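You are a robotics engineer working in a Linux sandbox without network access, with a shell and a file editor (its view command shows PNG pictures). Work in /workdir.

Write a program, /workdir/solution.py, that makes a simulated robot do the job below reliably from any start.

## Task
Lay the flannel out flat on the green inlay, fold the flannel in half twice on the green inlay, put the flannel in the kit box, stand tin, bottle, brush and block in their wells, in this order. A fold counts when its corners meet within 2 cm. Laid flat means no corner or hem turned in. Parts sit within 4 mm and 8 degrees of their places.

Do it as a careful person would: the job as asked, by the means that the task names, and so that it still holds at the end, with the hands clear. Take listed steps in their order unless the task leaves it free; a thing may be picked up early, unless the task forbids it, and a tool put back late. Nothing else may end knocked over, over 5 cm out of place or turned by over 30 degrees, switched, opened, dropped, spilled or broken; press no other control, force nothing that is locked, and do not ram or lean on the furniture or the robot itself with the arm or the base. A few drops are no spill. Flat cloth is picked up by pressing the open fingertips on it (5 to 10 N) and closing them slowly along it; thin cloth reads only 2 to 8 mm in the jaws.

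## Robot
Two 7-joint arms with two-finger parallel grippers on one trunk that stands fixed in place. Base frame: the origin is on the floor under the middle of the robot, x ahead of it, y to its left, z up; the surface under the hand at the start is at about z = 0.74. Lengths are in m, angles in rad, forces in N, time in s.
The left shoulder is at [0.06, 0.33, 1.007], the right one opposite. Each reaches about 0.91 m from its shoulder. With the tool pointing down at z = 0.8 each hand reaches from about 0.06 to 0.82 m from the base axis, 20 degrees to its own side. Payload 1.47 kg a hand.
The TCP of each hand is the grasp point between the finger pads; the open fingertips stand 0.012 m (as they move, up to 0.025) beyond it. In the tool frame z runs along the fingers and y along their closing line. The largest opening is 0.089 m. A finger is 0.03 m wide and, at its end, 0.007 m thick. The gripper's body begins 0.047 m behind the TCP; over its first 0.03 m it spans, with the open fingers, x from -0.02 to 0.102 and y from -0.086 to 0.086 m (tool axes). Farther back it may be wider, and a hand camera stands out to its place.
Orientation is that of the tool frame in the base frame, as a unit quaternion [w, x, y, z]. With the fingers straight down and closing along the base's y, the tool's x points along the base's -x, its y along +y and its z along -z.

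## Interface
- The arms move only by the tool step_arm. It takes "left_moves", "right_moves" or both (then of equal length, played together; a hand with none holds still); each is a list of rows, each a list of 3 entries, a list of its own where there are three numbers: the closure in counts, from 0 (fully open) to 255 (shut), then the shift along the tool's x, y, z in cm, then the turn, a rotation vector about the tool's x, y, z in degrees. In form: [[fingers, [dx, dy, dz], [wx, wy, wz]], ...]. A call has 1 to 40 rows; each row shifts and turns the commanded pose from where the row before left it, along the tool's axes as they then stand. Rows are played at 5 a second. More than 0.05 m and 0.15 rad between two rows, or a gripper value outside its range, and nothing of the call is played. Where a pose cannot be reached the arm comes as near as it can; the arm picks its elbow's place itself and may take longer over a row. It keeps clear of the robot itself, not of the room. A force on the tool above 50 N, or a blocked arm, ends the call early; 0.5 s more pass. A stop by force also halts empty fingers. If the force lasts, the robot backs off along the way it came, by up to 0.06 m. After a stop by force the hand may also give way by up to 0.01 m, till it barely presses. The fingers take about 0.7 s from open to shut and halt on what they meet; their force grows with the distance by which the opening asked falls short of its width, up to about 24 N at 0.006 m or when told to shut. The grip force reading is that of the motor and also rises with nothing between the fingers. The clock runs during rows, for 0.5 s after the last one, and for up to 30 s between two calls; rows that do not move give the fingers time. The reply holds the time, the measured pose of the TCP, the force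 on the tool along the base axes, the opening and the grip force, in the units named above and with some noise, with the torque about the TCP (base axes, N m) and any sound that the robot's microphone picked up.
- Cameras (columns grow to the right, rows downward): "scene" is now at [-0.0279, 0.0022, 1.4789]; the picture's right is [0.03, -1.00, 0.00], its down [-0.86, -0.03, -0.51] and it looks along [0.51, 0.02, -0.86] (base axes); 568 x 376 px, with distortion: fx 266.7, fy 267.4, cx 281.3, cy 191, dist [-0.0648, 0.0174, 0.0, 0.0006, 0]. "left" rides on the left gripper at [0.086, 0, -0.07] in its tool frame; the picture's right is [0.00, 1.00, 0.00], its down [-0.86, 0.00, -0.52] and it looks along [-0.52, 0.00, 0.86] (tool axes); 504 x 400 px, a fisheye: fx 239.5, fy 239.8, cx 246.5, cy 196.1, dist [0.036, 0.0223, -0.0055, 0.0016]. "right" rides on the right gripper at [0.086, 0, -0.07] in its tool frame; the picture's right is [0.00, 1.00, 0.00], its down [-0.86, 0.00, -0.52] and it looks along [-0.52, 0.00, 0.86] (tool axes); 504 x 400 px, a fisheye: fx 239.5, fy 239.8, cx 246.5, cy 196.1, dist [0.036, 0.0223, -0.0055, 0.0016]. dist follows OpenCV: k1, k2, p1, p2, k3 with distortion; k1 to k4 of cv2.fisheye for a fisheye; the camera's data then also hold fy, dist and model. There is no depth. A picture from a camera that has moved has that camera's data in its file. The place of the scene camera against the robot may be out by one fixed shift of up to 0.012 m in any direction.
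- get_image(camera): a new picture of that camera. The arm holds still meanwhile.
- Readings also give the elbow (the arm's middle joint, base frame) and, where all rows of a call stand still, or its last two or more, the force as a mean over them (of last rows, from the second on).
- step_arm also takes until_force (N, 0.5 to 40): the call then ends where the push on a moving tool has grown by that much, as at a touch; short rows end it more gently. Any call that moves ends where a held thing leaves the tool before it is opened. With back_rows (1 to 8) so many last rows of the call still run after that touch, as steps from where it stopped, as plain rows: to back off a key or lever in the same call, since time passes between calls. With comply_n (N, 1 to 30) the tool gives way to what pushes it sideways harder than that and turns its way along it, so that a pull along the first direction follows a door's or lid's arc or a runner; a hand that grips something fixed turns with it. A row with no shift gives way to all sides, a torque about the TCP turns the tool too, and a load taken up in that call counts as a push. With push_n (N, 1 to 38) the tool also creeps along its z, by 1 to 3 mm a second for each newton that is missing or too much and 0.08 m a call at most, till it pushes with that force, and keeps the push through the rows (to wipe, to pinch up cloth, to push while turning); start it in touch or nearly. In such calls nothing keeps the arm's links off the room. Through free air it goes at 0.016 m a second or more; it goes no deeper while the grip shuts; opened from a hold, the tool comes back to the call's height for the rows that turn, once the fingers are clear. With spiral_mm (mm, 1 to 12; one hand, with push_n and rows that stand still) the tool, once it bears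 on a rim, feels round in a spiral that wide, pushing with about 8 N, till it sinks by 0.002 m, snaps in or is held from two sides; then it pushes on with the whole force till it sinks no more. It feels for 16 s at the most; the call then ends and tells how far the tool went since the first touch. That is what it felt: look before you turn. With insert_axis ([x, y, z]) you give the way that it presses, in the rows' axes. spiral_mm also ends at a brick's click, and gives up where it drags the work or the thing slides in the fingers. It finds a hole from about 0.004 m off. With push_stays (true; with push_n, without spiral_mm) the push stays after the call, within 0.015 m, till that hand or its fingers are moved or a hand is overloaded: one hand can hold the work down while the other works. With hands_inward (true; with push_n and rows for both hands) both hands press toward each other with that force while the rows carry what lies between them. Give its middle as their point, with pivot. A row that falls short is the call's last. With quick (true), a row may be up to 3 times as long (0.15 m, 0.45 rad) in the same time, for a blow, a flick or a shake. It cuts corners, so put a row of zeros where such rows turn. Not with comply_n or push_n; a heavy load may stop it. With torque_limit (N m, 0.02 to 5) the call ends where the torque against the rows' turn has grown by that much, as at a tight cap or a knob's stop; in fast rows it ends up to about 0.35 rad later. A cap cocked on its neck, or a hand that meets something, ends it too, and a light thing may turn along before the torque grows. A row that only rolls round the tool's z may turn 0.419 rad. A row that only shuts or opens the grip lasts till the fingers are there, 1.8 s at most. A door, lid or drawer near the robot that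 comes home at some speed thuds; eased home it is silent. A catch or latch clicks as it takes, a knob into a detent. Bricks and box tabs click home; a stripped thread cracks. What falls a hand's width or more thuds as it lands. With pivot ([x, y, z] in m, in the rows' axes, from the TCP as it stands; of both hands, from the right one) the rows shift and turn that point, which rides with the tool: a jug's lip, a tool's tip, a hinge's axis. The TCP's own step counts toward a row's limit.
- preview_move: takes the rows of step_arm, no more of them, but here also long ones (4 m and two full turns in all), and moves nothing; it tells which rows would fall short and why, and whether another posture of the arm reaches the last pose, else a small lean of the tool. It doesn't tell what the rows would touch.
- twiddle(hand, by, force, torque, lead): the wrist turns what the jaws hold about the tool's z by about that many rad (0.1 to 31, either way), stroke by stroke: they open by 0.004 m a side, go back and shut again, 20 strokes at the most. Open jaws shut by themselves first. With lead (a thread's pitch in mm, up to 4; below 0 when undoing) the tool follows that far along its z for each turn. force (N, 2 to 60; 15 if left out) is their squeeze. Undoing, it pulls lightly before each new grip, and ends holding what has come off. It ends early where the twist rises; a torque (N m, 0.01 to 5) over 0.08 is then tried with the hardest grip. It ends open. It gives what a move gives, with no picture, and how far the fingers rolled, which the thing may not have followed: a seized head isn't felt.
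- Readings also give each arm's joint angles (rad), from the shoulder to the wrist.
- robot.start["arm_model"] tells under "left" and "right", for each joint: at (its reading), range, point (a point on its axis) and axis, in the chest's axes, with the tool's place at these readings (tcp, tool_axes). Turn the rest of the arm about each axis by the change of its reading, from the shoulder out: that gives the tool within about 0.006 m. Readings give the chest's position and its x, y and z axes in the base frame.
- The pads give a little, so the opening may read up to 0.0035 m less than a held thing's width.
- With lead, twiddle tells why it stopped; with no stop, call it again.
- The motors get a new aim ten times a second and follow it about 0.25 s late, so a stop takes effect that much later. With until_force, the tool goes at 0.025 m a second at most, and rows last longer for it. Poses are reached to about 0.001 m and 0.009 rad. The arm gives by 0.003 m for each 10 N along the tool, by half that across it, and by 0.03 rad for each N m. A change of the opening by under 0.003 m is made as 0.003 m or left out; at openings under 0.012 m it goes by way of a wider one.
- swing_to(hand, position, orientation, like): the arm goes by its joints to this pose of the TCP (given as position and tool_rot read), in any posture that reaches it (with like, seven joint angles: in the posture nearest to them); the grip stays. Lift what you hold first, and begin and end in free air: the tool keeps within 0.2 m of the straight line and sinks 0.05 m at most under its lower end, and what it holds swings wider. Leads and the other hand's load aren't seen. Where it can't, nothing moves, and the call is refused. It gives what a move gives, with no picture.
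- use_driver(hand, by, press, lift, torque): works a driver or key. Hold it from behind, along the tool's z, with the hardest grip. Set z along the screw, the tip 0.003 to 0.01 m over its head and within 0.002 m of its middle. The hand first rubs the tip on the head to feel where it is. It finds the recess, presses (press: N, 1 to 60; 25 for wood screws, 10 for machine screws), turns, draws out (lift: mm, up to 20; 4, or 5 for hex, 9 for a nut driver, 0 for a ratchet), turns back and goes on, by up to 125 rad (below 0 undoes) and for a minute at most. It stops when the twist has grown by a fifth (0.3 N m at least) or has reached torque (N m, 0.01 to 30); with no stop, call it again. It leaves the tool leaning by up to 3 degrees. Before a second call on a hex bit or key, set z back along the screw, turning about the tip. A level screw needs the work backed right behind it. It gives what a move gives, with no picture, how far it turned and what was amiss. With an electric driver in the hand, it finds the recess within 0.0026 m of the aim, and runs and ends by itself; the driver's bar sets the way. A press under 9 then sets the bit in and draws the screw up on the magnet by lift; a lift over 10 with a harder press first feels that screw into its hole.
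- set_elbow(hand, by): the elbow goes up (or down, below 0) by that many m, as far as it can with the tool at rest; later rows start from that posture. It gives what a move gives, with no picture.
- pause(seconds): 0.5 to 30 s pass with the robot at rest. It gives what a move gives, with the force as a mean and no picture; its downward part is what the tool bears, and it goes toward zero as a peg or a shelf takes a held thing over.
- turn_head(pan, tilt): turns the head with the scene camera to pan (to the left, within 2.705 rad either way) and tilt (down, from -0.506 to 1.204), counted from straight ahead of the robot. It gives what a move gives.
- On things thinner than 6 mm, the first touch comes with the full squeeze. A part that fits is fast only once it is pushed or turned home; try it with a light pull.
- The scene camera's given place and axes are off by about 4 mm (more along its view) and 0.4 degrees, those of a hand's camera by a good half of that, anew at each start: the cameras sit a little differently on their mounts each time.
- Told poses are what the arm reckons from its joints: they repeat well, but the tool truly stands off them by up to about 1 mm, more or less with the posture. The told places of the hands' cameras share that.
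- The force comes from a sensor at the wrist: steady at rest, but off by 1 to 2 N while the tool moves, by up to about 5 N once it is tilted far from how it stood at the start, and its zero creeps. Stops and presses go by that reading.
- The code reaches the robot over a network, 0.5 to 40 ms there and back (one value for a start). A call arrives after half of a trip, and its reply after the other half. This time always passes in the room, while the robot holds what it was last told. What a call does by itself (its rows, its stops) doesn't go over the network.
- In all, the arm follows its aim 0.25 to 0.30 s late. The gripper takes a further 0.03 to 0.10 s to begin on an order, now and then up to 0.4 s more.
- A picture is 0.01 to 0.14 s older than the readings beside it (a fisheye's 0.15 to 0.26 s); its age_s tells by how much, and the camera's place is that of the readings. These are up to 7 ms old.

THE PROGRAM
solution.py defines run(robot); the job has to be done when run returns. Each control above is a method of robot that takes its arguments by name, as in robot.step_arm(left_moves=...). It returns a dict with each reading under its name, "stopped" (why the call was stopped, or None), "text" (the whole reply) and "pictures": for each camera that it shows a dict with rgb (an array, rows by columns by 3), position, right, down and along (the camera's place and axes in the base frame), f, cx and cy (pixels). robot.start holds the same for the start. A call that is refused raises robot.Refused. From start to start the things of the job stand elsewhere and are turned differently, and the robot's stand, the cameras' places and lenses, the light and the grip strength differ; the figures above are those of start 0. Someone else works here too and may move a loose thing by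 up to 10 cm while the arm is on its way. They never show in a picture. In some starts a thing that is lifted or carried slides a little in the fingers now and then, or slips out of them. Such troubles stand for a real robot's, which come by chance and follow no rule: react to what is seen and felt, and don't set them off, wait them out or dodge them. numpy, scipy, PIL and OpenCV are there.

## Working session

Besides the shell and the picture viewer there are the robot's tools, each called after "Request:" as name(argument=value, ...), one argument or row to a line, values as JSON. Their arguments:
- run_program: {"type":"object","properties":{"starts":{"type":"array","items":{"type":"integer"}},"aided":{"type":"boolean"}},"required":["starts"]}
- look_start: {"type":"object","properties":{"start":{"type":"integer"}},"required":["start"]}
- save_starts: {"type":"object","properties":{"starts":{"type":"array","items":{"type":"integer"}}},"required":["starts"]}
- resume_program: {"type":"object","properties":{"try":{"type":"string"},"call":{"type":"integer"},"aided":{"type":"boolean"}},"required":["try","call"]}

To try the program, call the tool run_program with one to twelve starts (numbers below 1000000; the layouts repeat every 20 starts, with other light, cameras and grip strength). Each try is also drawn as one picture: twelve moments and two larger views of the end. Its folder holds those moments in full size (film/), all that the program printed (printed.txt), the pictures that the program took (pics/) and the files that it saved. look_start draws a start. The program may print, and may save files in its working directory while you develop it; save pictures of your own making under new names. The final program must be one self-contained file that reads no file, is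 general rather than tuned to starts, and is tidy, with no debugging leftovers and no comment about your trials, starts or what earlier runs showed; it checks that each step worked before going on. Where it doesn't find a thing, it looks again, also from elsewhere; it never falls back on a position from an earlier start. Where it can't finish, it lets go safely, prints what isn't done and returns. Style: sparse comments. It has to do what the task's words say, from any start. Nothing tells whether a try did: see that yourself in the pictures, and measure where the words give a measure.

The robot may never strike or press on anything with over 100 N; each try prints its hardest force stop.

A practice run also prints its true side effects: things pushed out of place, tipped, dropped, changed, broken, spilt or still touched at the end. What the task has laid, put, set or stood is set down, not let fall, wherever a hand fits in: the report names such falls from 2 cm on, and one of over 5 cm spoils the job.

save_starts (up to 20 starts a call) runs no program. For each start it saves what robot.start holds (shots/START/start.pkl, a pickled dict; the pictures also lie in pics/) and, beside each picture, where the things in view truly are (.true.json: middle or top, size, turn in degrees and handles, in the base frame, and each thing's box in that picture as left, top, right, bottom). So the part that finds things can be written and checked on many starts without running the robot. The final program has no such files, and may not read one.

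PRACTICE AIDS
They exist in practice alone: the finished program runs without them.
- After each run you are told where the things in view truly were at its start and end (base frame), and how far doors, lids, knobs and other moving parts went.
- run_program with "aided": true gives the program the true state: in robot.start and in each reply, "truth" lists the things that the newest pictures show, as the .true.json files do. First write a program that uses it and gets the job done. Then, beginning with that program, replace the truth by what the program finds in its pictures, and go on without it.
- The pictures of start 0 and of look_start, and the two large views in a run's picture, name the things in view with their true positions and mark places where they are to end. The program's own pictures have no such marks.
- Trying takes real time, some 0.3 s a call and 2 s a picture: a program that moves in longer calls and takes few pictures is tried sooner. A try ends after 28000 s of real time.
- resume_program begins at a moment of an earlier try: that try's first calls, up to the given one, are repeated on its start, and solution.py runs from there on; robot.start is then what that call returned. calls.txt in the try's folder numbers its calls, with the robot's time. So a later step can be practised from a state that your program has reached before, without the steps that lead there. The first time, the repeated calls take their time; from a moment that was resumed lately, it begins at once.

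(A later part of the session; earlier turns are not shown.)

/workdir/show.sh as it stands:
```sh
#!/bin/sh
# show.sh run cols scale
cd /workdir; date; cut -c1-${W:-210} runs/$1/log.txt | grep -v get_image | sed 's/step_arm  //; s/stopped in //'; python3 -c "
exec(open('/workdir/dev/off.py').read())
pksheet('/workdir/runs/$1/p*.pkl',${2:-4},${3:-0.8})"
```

Request:
resume_program(
  try="012_start8",
  call=67,
  aided=true,
)

```text
start 8: the program ran to its end; ended at 206 s after 42 calls; force stops 0; side effects: none; picture: runs/015_start8/film.png
truly, at the start (base frame, m): flannel middle [0.505, 0.189, 0.755], its own corners [[0.61, 0.185, 0.741], [0.507, 0.177, 0.741], [0.357, 0.114, 0.741], [0.549, 0.271, 0.741]], 30% lying open; green inlay top [0.52, 0.2, 0.74], turned -90.0 degrees; kit box top [0.423, -0.146, 0.746], turned -177.0 degrees; kit box middle [0.425, -0.179, 0.755], turned -177.0 degrees; polish tin middle [0.626, -0.235, 0.763], turned 130.0 degrees; cleaner bottle middle [0.721, -0.258, 0.751], turned -88.0 degrees; round brush middle [0.633, -0.134, 0.773], turned -20.0 degrees; buffing block middle [0.63, -0.048, 0.776], turned 11.0 degrees; small goods board middle [0.644, -0.16, 0.743], turned -88.0 degrees
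truly, at the end (base frame, m): flannel middle [0.432, -0.116, 0.759], its own corners [[0.482, 0.012, 0.741], [0.471, 0.015, 0.762], [0.342, -0.084, 0.749], [0.368, -0.097, 0.747]], 32% lying open; green inlay top [0.52, 0.2, 0.74], turned -90.0 degrees; kit box top [0.423, -0.147, 0.746], turned -177.0 degrees; kit box middle [0.425, -0.18, 0.755], turned -177.0 degrees; polish tin middle [0.626, -0.235, 0.763], turned 130.0 degrees; round brush middle [0.633, -0.134, 0.773], turned -20.0 degrees; buffing block middle [0.63, -0.048, 0.776], turned 11.0 degrees; small goods board middle [0.644, -0.16, 0.743], turned -88.0 degrees; purple t-shirt middle [0.513, 0.78, 0.772], its own corners (two of the hem, then the upper outer ends) [[0.434, 0.775, 0.741], [0.506, 0.784, 0.741], [0.562, 0.681, 0.741], [0.458, 0.856, 0.741]], the middle of its top edge [0.597, 0.757, 0.745], 20% lying open
```

```bash
cd /workdir && W=200 ./show.sh 015_start8 5 0.9
```

```text
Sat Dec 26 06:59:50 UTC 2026
   TRUE cloth [[0.416, 0.04, 0.741], [0.39, 0.353, 0.744], [0.389, 0.36, 0.748], [0.412, 0.05, 0.744]] 0.5 0.753 {}
gap 0.0767
# 2 t=134.5 (5)   l [0.5305, 0.4535, 0.9403] F[-0.1, -0.1, -0.3] w0.0304/0.0 r [0.4165, 0.2026, 0.8385] F[0.0, 0.1, 0.1] w0.0404/0.0
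gap 0.0171
# 3 t=136.2 (2)   l [0.5376, 0.211, 0.838] F[0.1, 0.2, -0.2] w0.0404/0.0
# 4 t=137.4 (3)   l [0.5369, 0.211, 0.7704] F[0.1, 0.3, -0.2] w0.0404/0.0 r [0.416, 0.2023, 0.7705] F[0.0, 0.0, 0.4] w0.0404/0.1
# 5 t=144.8 (42)   l [0.5385, 0.2113, 0.7686] F[-0.8, 2.1, 10.5] w0.0036/4.7 r [0.4202, 0.2043, 0.769] F[0.2, -2.0, 10.9] w0.008/26.0
# 6 t=146.1 (13)   l [0.5356, 0.2111, 0.7885] F[0.1, 0.3, -0.2] w0.0036/4.5 r [0.4178, 0.2022, 0.7859] F[-0.1, 0.4, -0.1] w0.0076/25.0
   SHORT {'right': 0.009, 'left': 0.006} ["left joints allow a turn about the tool's z of: [4.014, -3.316]", "right joints allow a turn about the tool's z of: [5.76, -1.396]"] [0.749, 0.747, 0.342, 1.
PINCH {'right': 0.0076, 'left': 0.0036}
   TRUE cloth [[0.421, 0.058, 0.741], [0.393, 0.339, 0.742], [0.395, 0.342, 0.748], [0.419, 0.072, 0.744]] 0.44 0.78 {}
# 7 t=147.4 (11)   l [0.5376, 0.2117, 0.8469] F[0.1, 0.7, -0.3] w0.0036/4.1 r [0.4164, 0.2013, 0.8476] F[-0.2, 0.0, -0.2] w0.0028/11.1
# 8 t=149.2 (17)   l [0.5309, 0.2811, 0.9327] F[0.0, 0.2, -0.3] w0.0036/4.2 r [0.4109, 0.2715, 0.9322] F[-0.2, -0.1, 0.1] w0.0028/10.9
   TRUE cloth [[0.405, 0.268, 0.752], [0.407, 0.269, 0.754], [0.398, 0.278, 0.764], [0.401, 0.243, 0.773]] 0.06 0.921 {}
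# 10 t=152.2 (30)   l [0.545, 0.1163, 0.7752] F[-0.7, 0.4, 1.4] w0.004/5.6 r [0.4242, 0.1076, 0.7752] F[-0.1, 0.6, 1.4] w0.0028/10.8
   TRUE cloth [[0.396, 0.246, 0.742], [0.397, 0.246, 0.746], [0.392, 0.246, 0.749], [0.402, 0.212, 0.74]] 0.24 0.767 {}
# 12 t=154.0 (10)   l [0.5576, 0.1176, 0.8332] F[-0.2, 0.4, 0.5] w0.016/0.1 r [0.4114, 0.1064, 0.8331] F[-0.1, 0.1, 0.1] w0.0168/0.1
   TRUE cloth [[0.396, 0.247, 0.741], [0.397, 0.248, 0.742], [0.392, 0.246, 0.746], [0.402, 0.212, 0.74]] 0.26 0.772 {}
# 14 t=157.4 (4)   l [0.528, 0.4539, 0.9399] F[0.0, -0.1, 0.0] w0.016/0.1 r [0.4311, -0.0961, 0.9796] F[0.3, 0.0, -0.3] w0.0296/0.1
# 15 t=159.2 (3)   l [0.4098, 0.2037, 0.9401] F[-0.1, -0.3, -0.1] w0.03/0.0
   TRUE cloth [[0.396, 0.247, 0.741], [0.397, 0.248, 0.742], [0.392, 0.246, 0.746], [0.402, 0.212, 0.74]] 0.26 0.772 {}
# 17 t=161.6 (3)   l [0.5294, 0.4531, 0.9401] F[0.0, -0.2, 0.1] w0.03/0.0
# 18 t=163.2 (2)   r [0.4842, 0.1127, 0.8464] F[-0.1, -0.1, 0.1] w0.0408/0.1
# 19 t=164.5 (3)   r [0.4843, 0.1113, 0.7679] F[0.1, -0.1, 0.2] w0.0408/0.0
# 20 t=172.1 (55)   r [0.4869, 0.1138, 0.7666] F[-0.3, -2.0, 10.8] w0.006/4.8
# 21 t=173.5 (9)   r [0.4844, 0.1119, 0.7841] F[0.2, 0.0, 0.2] w0.0024/28.0
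   SHORT {'right': 0.008} ["right joints allow a turn about the tool's z of: [2.793, -4.363]"] [0.634, 0.707, 0.209, 1.593, -0.171, 0.859, 0.826]
PINCH {'right': 0.0024}
   TRUE cloth [[0.398, 0.245, 0.742], [0.402, 0.246, 0.747], [0.399, 0.236, 0.749], [0.398, 0.209, 0.741]] 0.24 0.783 {}
# 22 t=174.4 (5)   r [0.484, 0.1117, 0.7675] F[0.0, -0.3, 0.5] w0.0024/27.7
# 23 t=177.0 (12)   r [0.4845, 0.1133, 0.7648] F[-0.2, -0.3, 5.2] w0.0444/0.9
# 24 t=177.9 (3)   r [0.484, 0.1122, 0.781] F[-0.1, 0.0, -0.1] w0.044/0.0
# 25 t=178.9 (3)   r [0.4844, 0.1118, 0.7691] F[0.1, -0.4, 0.1] w0.0404/0.1
# 26 t=184.1 (32)   r [0.4866, 0.1131, 0.7663] F[-0.2, -2.0, 10.1] w0.002/27.6
# 27 t=185.5 (8)   r [0.4835, 0.1122, 0.7837] F[0.0, 0.1, -0.3] w0.002/27.8
   SHORT {'right': 0.008} ["right joints allow a turn about the tool's z of: [2.793, -4.363]"] [0.642, 0.707, 0.202, 1.593, -0.173, 0.859, 0.834]
PINCH {'right': 0.002}
   TRUE cloth [[0.398, 0.261, 0.742], [0.402, 0.261, 0.747], [0.396, 0.245, 0.749], [0.395, 0.227, 0.741]] 0.25 0.77 {}
# 28 t=186.4 (5)   r [0.485, 0.112, 0.7684] F[-0.1, -0.1, 0.2] w0.002/27.8
# 29 t=189.2 (13)   r [0.4851, 0.1134, 0.7643] F[0.3, -0.2, 4.8] w0.0452/0.4
# 30 t=190.0 (4)   r [0.4843, 0.1107, 0.7804] F[0.3, -0.2, -0.4] w0.0448/0.1
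   SHORT {'right': 0.005} ["right joints allow a turn about the tool's z of: [2.793, -4.363]"] [0.648, 0.71, 0.195, 1.597, -0.176, 0.853, 0.838]
# 31 t=191.0 (2)   r [0.4847, 0.1136, 0.7695] F[-0.1, 0.2, -0.2] w0.0408/0.0
# 32 t=193.5 (12)   r [0.486, 0.1164, 0.7662] F[-0.6, 0.7, 9.4] w0.002/27.7
# 33 t=194.9 (7)   r [0.4843, 0.1134, 0.7832] F[0.0, 0.1, -0.1] w0.002/28.0
   SHORT {'right': 0.009} ["right joints allow a turn about the tool's z of: [2.793, -4.363]"] [0.646, 0.707, 0.199, 1.593, -0.169, 0.852, 0.827]
PINCH {'right': 0.002}
   TRUE cloth [[0.401, 0.268, 0.742], [0.406, 0.267, 0.747], [0.398, 0.248, 0.749], [0.397, 0.234, 0.741]] 0.26 0.77 {}
# 34 t=199.3 (33)   r [0.4188, -0.0565, 0.9657] F[-0.2, 0.2, -0.3] w0.002/27.9
   TRUE cloth [[0.46, 0.038, 0.741], [0.461, 0.04, 0.743], [0.352, -0.044, 0.795], [0.373, -0.082, 0.794]] 0.12 0.952 {}
# 35 t=200.5 (6)   r [0.4183, -0.0551, 0.9356] F[0.0, -0.2, 0.2] w0.002/27.4
   TRUE cloth [[0.463, 0.039, 0.741], [0.465, 0.043, 0.745], [0.354, -0.043, 0.764], [0.378, -0.085, 0.765]] 0.14 0.922 {}
# 37 t=203.5 (18)   r [0.4261, -0.2215, 0.7783] F[0.0, -0.1, 0.1] w0.002/28.0
   TRUE cloth [[0.483, 0.013, 0.741], [0.471, 0.015, 0.765], [0.342, -0.083, 0.749], [0.368, -0.096, 0.747]] 0.31 0.795 {}
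# 39 t=205.1 (7)   r [0.4259, -0.2221, 0.8385] F[0.1, 0.0, -0.4] w0.016/0.0
   TRUE cloth [[0.482, 0.012, 0.741], [0.471, 0.015, 0.762], [0.342, -0.084, 0.749], [0.368, -0.097, 0.747]] 0.32 0.793 {}
# 41 t=206.3 (2)   r [0.3729, -0.1455, 0.9397] F[0.0, 0.0, -0.1] w0.0156/0.0
   TRUE cloth [[0.482, 0.012, 0.741], [0.471, 0.015, 0.762], [0.342, -0.084, 0.749], [0.368, -0.097, 0.747]] 0.32 0.793 {}
```

View /tmp/a.png

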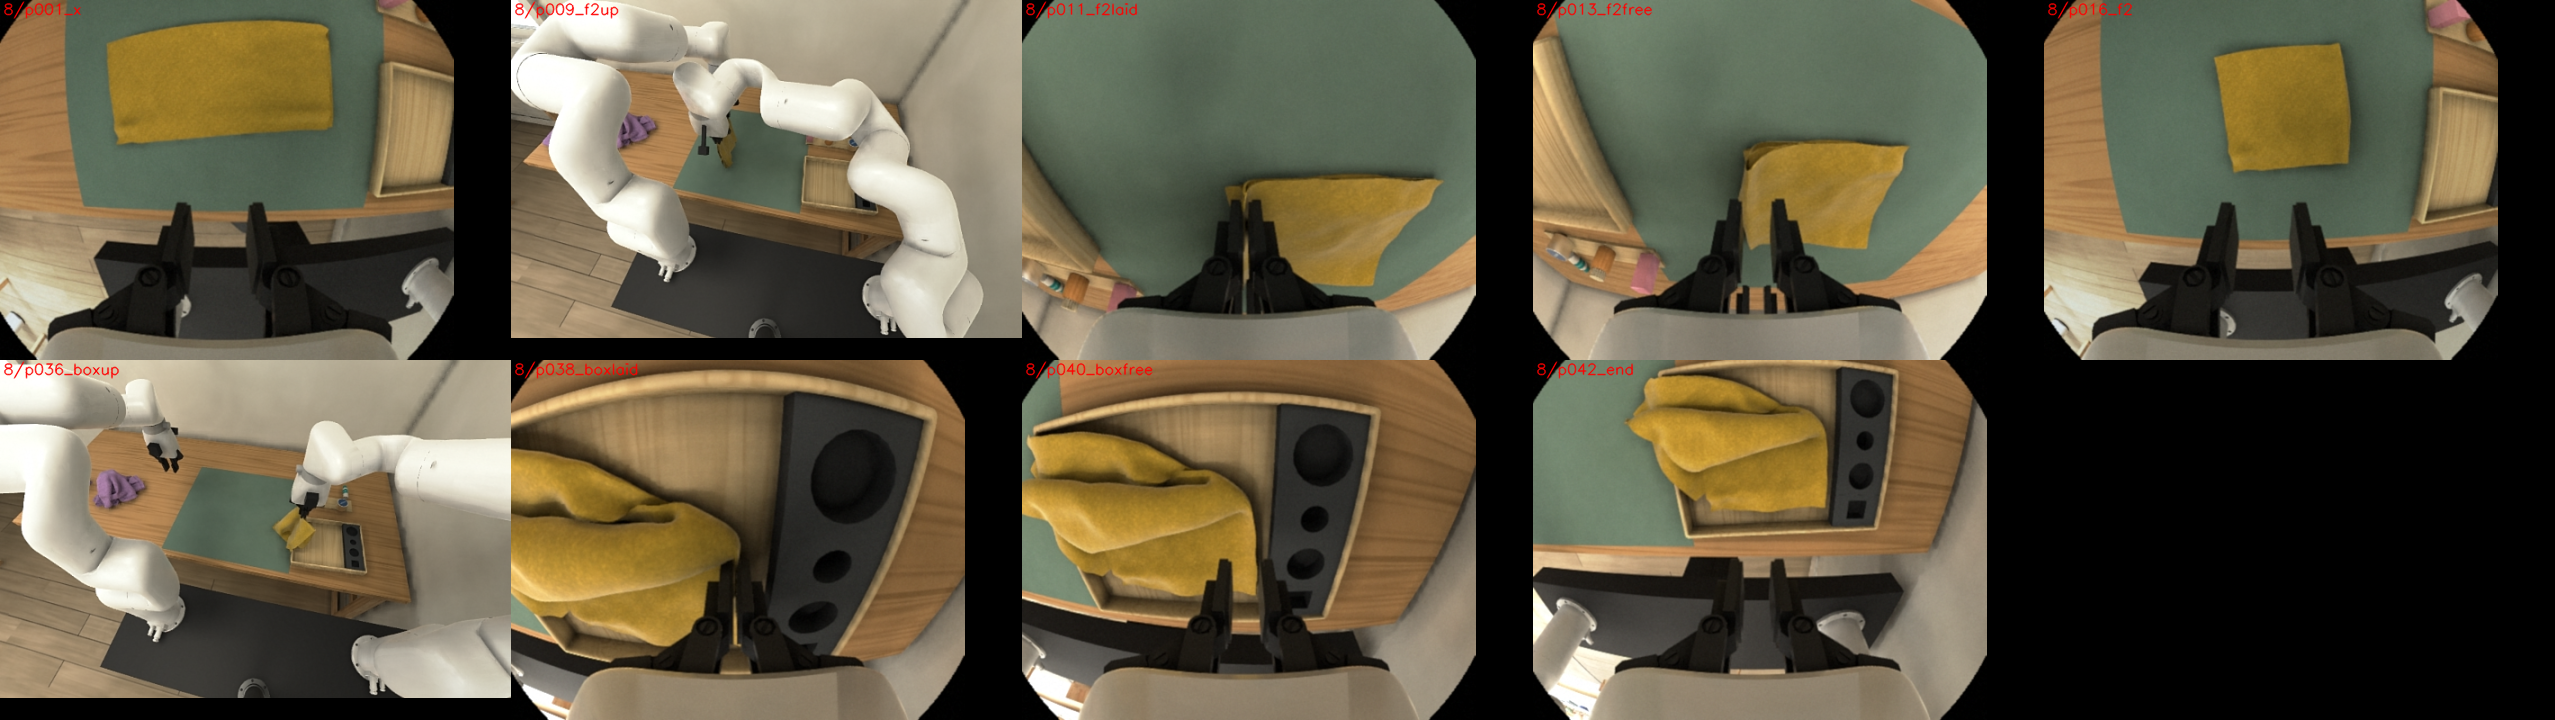

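```bash
cd /workdir; ls; ls src dev runs; wc -l src/*.py dev/*.py
```

```text
__pycache__
dev
mk.sh
pics
runs
shots
show.sh
solution.py
src
start0
dev:
base.py
cam.py
e1.py
e10.py
e11.py
e2.py
e3.py
e4.py
e5.py
e6.py
e7.py
e8.py
e9.py
harness.py
kin.py
off.py
tools.py

runs:
002_start0
003_start0
003_start2
003_start4
003_start5
004_start0
004_start5
005_start1
005_start2
005_start3
005_start7
005_start8
005_start9
006_start0
006_start1
006_start2
006_start3
006_start4
006_start5
006_start6
006_start7
006_start8
006_start9
007_start8
008_start8
009_start8
010_start8
011_start8
012_start8
013_start8
014_start8
015_start8

src:
00_head.py
10_cam.py
20_kin.py
30_rig.py
40_table.py
50_cloth.py
   62 src/00_head.py
   56 src/10_cam.py
   50 src/20_kin.py
  190 src/30_rig.py
  115 src/40_table.py
   54 src/50_cloth.py
   93 dev/base.py
   54 dev/cam.py
   18 dev/e1.py
   16 dev/e10.py
   42 dev/e11.py
   30 dev/e2.py
   17 dev/e3.py
   54 dev/e4.py
   89 dev/e5.py
   39 dev/e6.py
   27 dev/e7.py
   23 dev/e8.py
   26 dev/e9.py
   47 dev/harness.py
   45 dev/kin.py
   28 dev/off.py
   30 dev/tools.py
 1205 total
```

```bash
cd /workdir; cat src/00_head.py src/10_cam.py src/20_kin.py src/30_rig.py
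```

```text
import cv2
import numpy as np
from scipy import ndimage, optimize
from scipy.spatial.transform import Rotation

HANDS = ('left', 'right')
UP = np.array([0.0, 0.0, 1.0])


class Trouble(Exception):
    """A step could not be done."""


def unit(v):
    v = np.asarray(v, float)
    return v / (np.linalg.norm(v) + 1e-12)


def norm(v):
    return float(np.linalg.norm(v))


def wrap(deg, period=360.0):
    return (deg + period / 2) % period - period / 2


def bearing(v):
    return float(np.degrees(np.arctan2(v[1], v[0])))


def toward(deg):
    return np.array([np.cos(np.radians(deg)), np.sin(np.radians(deg))])


def across(v):
    return np.array([-v[1], v[0]], float)


def at(xy, z):
    return np.array([xy[0], xy[1], z], float)


def turn(rotvec):
    return cv2.Rodrigues(np.asarray(rotvec, float))[0]


def turn_of(R):
    return Rotation.from_matrix(R).as_rotvec()


def aim(heading, lean=(0.0, 0.0)):
    """Tool axes with the camera side toward a heading and the fingers leaning off the plumb line (degrees)."""
    tilt = turn(np.radians([lean[1], -lean[0], 0.0]))
    return tilt @ turn(UP * np.radians(heading)) @ np.diag([1.0, -1.0, -1.0])


def aim_of(R):
    z = R[:, 2]
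    lean = unit(z[:2]) * np.degrees(np.arctan2(norm(z[:2]), -z[2]))
    return bearing(turn(np.radians([-lean[1], lean[0], 0.0])) @ R[:, 0]), lean


class Cam:
    """A picture with its camera's place and lens."""

    def __init__(self, pic):
        self.rgb = np.ascontiguousarray(pic['rgb'])
        self.pos = np.array(pic['position'], float)
        axes = np.array([pic['right'], pic['down'], pic['along']], float).T
        u, _, vt = np.linalg.svd(axes)
        self.rot = u @ vt
        self.f = np.array([pic['f'], pic.get('fy', pic['f'])], float)
        self.c = np.array([pic['cx'], pic['cy']], float)
        self.k = np.zeros(5)
        dist = np.array(pic.get('dist', []), float)
        self.k[:len(dist)] = dist
        self.fisheye = pic.get('model') == 'fisheye'
        self.h, self.w = self.rgb.shape[:2]

    def project(self, pts):
        q = (np.asarray(pts, float) - self.pos) @ self.rot
        k = self.k
        if self.fisheye:
            r = np.hypot(q[..., 0], q[..., 1]) + 1e-12
            t = np.minimum(np.arctan2(r, q[..., 2]), 1.6)
            t2 = t * t
            xy = q[..., :2] * (t * (1 + t2 * (k[0] + t2 * (k[1] + t2 * (k[2] + t2 * k[3])))) / r)[..., None]
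        else:
            z = np.maximum(q[..., 2], 1e-3)
            x, y = q[..., 0] / z, q[..., 1] / z
            r2 = np.minimum(x * x + y * y, 4.0)
            s = 1 + r2 * (k[0] + r2 * (k[1] + r2 * k[4]))
            xy = np.stack([x * s + 2 * k[2] * x * y + k[3] * (r2 + 2 * x * x),
                           y * s + k[2] * (r2 + 2 * y * y) + 2 * k[3] * x * y], -1)
        return xy * self.f + self.c

    def rays(self, px):
        px = np.asarray(px, float)
        xy = (px - self.c) / self.f
        k = self.k
        if self.fisheye:
            rd = np.linalg.norm(xy, axis=-1) + 1e-12
            t = rd.copy()
            for _ in range(12):
                t2 = t * t
                t = rd / (1 + t2 * (k[0] + t2 * (k[1] + t2 * (k[2] + t2 * k[3]))))
            d = np.concatenate([xy * (np.sin(t) / rd)[..., None], np.cos(t)[..., None]], -1)
        else:
            u = cv2.undistortPoints(xy.reshape(-1, 1, 2), np.eye(3), k).reshape(xy.shape)
            d = np.concatenate([u, np.ones_like(u[..., :1])], -1)
            d /= np.linalg.norm(d, axis=-1, keepdims=True)
        return d @ self.rot.T

    def on_plane(self, px, z):
        d = self.rays(px)
        return self.pos + d * ((z - self.pos[2]) / np.minimum(d[..., 2], -1e-3))[..., None]


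class Chain:
    """Forward and inverse kinematics of one arm, in the base frame."""

    def __init__(self, model, chest, chest_axes):
        A = np.array(chest_axes, float).T
        self.at = np.array(model['at'], float)
        self.lo, self.hi = np.array(model['range'], float).T
        self.point = np.array(model['point'], float) @ A.T + chest
        self.axis = np.array(model['axis'], float) @ A.T
        self.axis /= np.linalg.norm(self.axis, axis=1)[:, None]
        self.tcp = A @ np.array(model['tcp'], float) + chest
        u, _, vt = np.linalg.svd(A @ np.array(model['tool_axes'], float).T)
        self.axes = u @ vt
        self.K = np.array([np.cross(np.eye(3), a) for a in self.axis])
        self.K2 = self.K @ self.K

    def frames(self, q):
        d = np.asarray(q) - self.at
        turns = np.eye(3) + np.sin(d)[:, None, None] * self.K + (1 - np.cos(d))[:, None, None] * self.K2
        R, t = np.eye(3), np.zeros(3)
        points, axes = np.empty((7, 3)), np.empty((7, 3))
        for i in range(7):
            points[i], axes[i] = R @ self.point[i] + t, R @ self.axis[i]
            R = R @ turns[i]
            t = points[i] - R @ self.point[i]
        return R @ self.tcp + t, R @ self.axes, points, axes

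    def allows(self, q, margin=0.04):
        return bool(np.all(q > self.lo + margin) and np.all(q < self.hi - margin) and q[3] > 0.55)

    def error(self, q, p, R):
        tcp, rot, points, axes = self.frames(q)
        J = np.vstack([np.cross(axes, tcp - points).T, axes.T])
        return np.concatenate([p - tcp, cv2.Rodrigues(R @ rot.T)[0].ravel()]), J

    def solve(self, p, R, q, lean=None, rounds=40):
        """Joint angles near q for a pose, with the third joint drawn to lean; None if out of reach."""
        q = np.array(q, float)
        for _ in range(rounds):
            e, J = self.error(q, p, R)
            if lean is not None:
                e = np.append(e, 0.1 * (lean - q[2]))
                J = np.vstack([J, 0.1 * np.eye(7)[2]])
            if np.abs(e).max() < 2e-4:
                return q
            step = J.T @ np.linalg.solve(J @ J.T + 1e-5 * np.eye(len(e)), e)
            q += step * min(1, 0.4 / np.abs(step).max())
        return None


OPENINGS = [0.0, 0.0056, 0.0121, 0.0187, 0.0328, 0.0468, 0.068, 0.0887]
COUNTS = [255, 240, 220, 200, 160, 120, 60, 0]


# Balls that wrap a gripper and its camera: x, y, z in the tool's axes, and radius.
HAND_BALLS = np.array([
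    [0, 0.01, 0.005, 0.02], [0, -0.01, 0.005, 0.02], [0, 0.03, -0.055, 0.027], [0, -0.03, -0.055, 0.027],
    [0, 0.018, -0.1, 0.037], [0, -0.018, -0.1, 0.037], [0, 0, -0.16, 0.048], [0, 0, -0.205, 0.045],
    [0, 0, -0.255, 0.047], [-0.04, 0, -0.1, 0.026], [0.097, 0, -0.085, 0.023], [0.06, 0, -0.11, 0.016]])


def counts(width):
    return int(round(np.interp(width, OPENINGS, COUNTS)))


class Rig:
    """The two arms and the cameras, commanded in the base frame."""

    def __init__(self, robot):
        self.robot = robot
        self.now = robot.start
        chest = np.array(self.now['chest position'], float)
        self.chain = {h: Chain(self.now['arm_model'][h], chest, self.now['chest axes']) for h in HANDS}
        self.wall = -np.inf
        self.opening = {h: self.width(h) if self.width(h) > 0.009 else 0.0 for h in HANDS}

    def call(self, name, **args):
        reply = getattr(self.robot, name)(**args)
        if 'left_position' in reply:
            self.now = reply
        return reply

    def look(self, camera):
        return Cam(self.call('get_image', camera=camera)['pictures'][camera])

    def place(self, hand):
        return np.array(self.now[hand + '_position'], float)

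    def axes(self, hand):
        w, x, y, z = self.now[hand + '_tool_rot']
        return Rotation.from_quat([x, y, z, w]).as_matrix()

    def joints(self, hand):
        return np.array(self.now[hand + '_joint angles'], float)

    def width(self, hand):
        return float(self.now[hand + '_gripper_width'])

    def force(self, hand):
        return np.array(self.now.get(hand + '_mean force', self.now[hand + '_force']), float)

    def azimuth(self, hand, p):
        return bearing(p[:2] - self.chain[hand].point[0][:2])

    def posture(self, hand, p, R):
        """Joint angles for a pose with the elbow upright; None if out of reach."""
        chain = self.chain[hand]
        side = chain.axis[0][2]
        az = self.azimuth(hand, p - 0.15 * R[:, 2])
        roll = np.radians(wrap(aim_of(R)[0] - az))
        q = chain.solve(p, R, [side * np.radians(az), 0.2, 0, 1.9, 0, 1.0, -side * roll], lean=0.0)
        if q is None:
            return None
        q[[4, 6]] = wrap(q[[4, 6]], 2 * np.pi)
        return q if chain.allows(q) else None

    def easy(self, hand, p, heading, along=None):
        """Tool axes at a place, leaning outward (or only along a line) no more than the reach asks."""
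        out = toward(self.azimuth(hand, p))
        if along is not None:
            out = along * np.sign(along @ out)
        for lean in range(0, 50, 4):
            R = aim(heading, lean * out)
            q = self.posture(hand, p, R)
            if q is not None and q[3] > 0.8:
                return R
        return aim(heading, 30 * out)

    def swing(self, hand, p, R):
        q = self.posture(hand, p, R)
        if q is None:
            return False
        x, y, z, w = Rotation.from_matrix(R).as_quat()
        try:
            reply = self.call('swing_to', hand=hand, position=[float(v) for v in p],
                              orientation=[w, x, y, z], like=q.tolist())
        except self.robot.Refused:
            return False
        return not reply['stopped']

    def balls(self, hand, q, opening):
        tcp, R, points, axes = self.chain[hand].frames(q)
        local = HAND_BALLS[:, :3].copy()
        local[:4, 1] += np.sign(local[:4, 1]) * opening * np.array([0.45, 0.45, 0.35, 0.35])
        elbow, wrist = points[3], points[5]
        bend = wrist + axes[4] * (axes[4] @ (elbow - wrist))
        fore, yoke = bend - wrist, wrist - 0.055 * axes[5]
        limb = [wrist, yoke, yoke + 0.2 * fore, wrist + 0.45 * fore, wrist + 0.7 * fore, bend, elbow]
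        return np.vstack([tcp + local @ R.T, limb]), np.r_[HAND_BALLS[:, 3], 0.05, 0.047, 0.042, 0.058, 0.058, 0.07, 0.11]

    def room(self, q, opening):
        """The least gap between the two arms, or from an arm to the wall."""
        (a, ra), (b, rb) = (self.balls(h, q[h], opening[h]) for h in HANDS)
        between = np.min(np.linalg.norm(a[:, None] - b, axis=-1) - ra[:, None] - rb)
        return min(between, np.min(b[:, 1] - rb) - self.wall)

    def rehearse(self, poses, q=None):
        """Follow poses in thought as the arm would; gives the least gap (-1 if it can't) and the last joints."""
        q = dict(q or {h: self.joints(h) for h in HANDS})
        opening, gap = dict(self.opening), np.inf
        for stage in zip(*poses.values()):
            for hand, (p, R, width) in zip(poses, stage):
                q[hand], opening[hand] = self.chain[hand].solve(p, R, q[hand], rounds=10), width
                if q[hand] is None or not self.chain[hand].allows(q[hand]):
                    return -1.0, None
            gap = min(gap, self.room(q, opening))
        return gap, q

    def route(self, ways, step=0.045, rate=0.12, start=None):
        """Rows' poses through each hand's waypoints (place, axes[, opening]); None keeps the value."""
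        state = dict(start or {h: (self.place(h), self.axes(h), self.opening[h]) for h in ways})
        poses = {h: [] for h in ways}
        for stage in zip(*ways.values()):
            legs, rows = {}, 1
            for hand, point in zip(ways, stage):
                p0, R0, w0 = state[hand]
                p1, R1, w1 = [old if new is None else new for new, old in zip((*point, None), state[hand])]
                (h0, l0), (h1, l1) = aim_of(R0), aim_of(R1)
                a0, a1 = self.azimuth(hand, p0), self.azimuth(hand, p1)
                spin = wrap(h1 - h0)
                if max(norm(l0), norm(l1)) < 40 and abs(spin) > 12:
                    spin = a1 + wrap(h1 - a1) - a0 - wrap(h0 - a0)  # never through the wrist's end stop
                swept = np.radians(np.hypot(spin, norm(l1 - l0)))
                rows = max(rows, int(np.ceil(norm(p1 - p0) / step)), int(np.ceil(swept / rate)))
                legs[hand] = (p0, p1 - p0, h0, spin, l0, l1 - l0, w0, w1 - w0)
                state[hand] = (np.asarray(p1, float), R1, w1)
            for hand, (p0, dp, h0, dh, l0, dl, w0, dw) in legs.items():
                poses[hand] += [(p0 + u * dp, aim(h0 + u * dh, l0 + u * dl), w0 + u * dw)
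                                for u in np.arange(1, rows + 1) / rows]
        return poses

    def play(self, poses, **options):
        rows = {}
        for hand, path in poses.items():
            p, R = self.place(hand), self.axes(hand)
            rows[hand] = []
            for q, S, width in path:
                rows[hand].append([counts(width), np.round(R.T @ (q - p) * 100, 4).tolist(),
                                   np.round(np.degrees(turn_of(R.T @ S)), 4).tolist()])
                p, R = q, S
        for i in range(0, max(map(len, rows.values())), 40):
            reply = self.call('step_arm', **{h + '_moves': r[i:i + 40] for h, r in rows.items()}, **options)
            for hand, path in poses.items():
                self.opening[hand] = path[min(i + 39, len(path) - 1)][2]
            if reply['stopped']:
                return reply['stopped']
        return None

    def move(self, ways, step=0.045, rate=0.12, rest=0, **options):
        poses = self.route(ways, step, rate)
        return self.play({h: path + path[-1:] * rest for h, path in poses.items()}, **options)

    def fly(self, ways):
        """Free moves of empty hands: along the waypoints if the arms can, else by the joints to the last one."""
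        poses = self.route(ways, 0.09, 0.26)
        gap, q = self.rehearse(poses)
        if gap > 0.004 and all(abs(q[h][2]) < 0.7 for h in ways):
            self.play({h: path + path[-1:] for h, path in poses.items()}, quick=True)
        if not self.arrived(poses):
            for hand in list(ways) * 2:
                if not self.arrived({hand: poses[hand]}):
                    self.swing(hand, *poses[hand][-1][:2])
            widths = {h: path[-1][2] for h, path in poses.items() if counts(path[-1][2]) != counts(self.opening[h])}
            if widths:
                self.grip(widths)
        return self.arrived(poses)

    def arrived(self, poses, slack=0.012):
        return all(norm(self.place(h) - path[-1][0]) < slack and norm(turn_of(self.axes(h).T @ path[-1][1])) < 0.06
                   for h, path in poses.items())

    def grip(self, widths, rows=1, rest=0, **options):
        moves = {}
        for hand, width in widths.items():
            ramp = list(np.linspace(self.opening[hand], width, rows + 1)[1:]) + [width] * rest
            moves[hand + '_moves'] = [[counts(w), [0, 0, 0], [0, 0, 0]] for w in ramp]
            self.opening[hand] = width
        return self.call('step_arm', **moves, **options)['stopped']
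```

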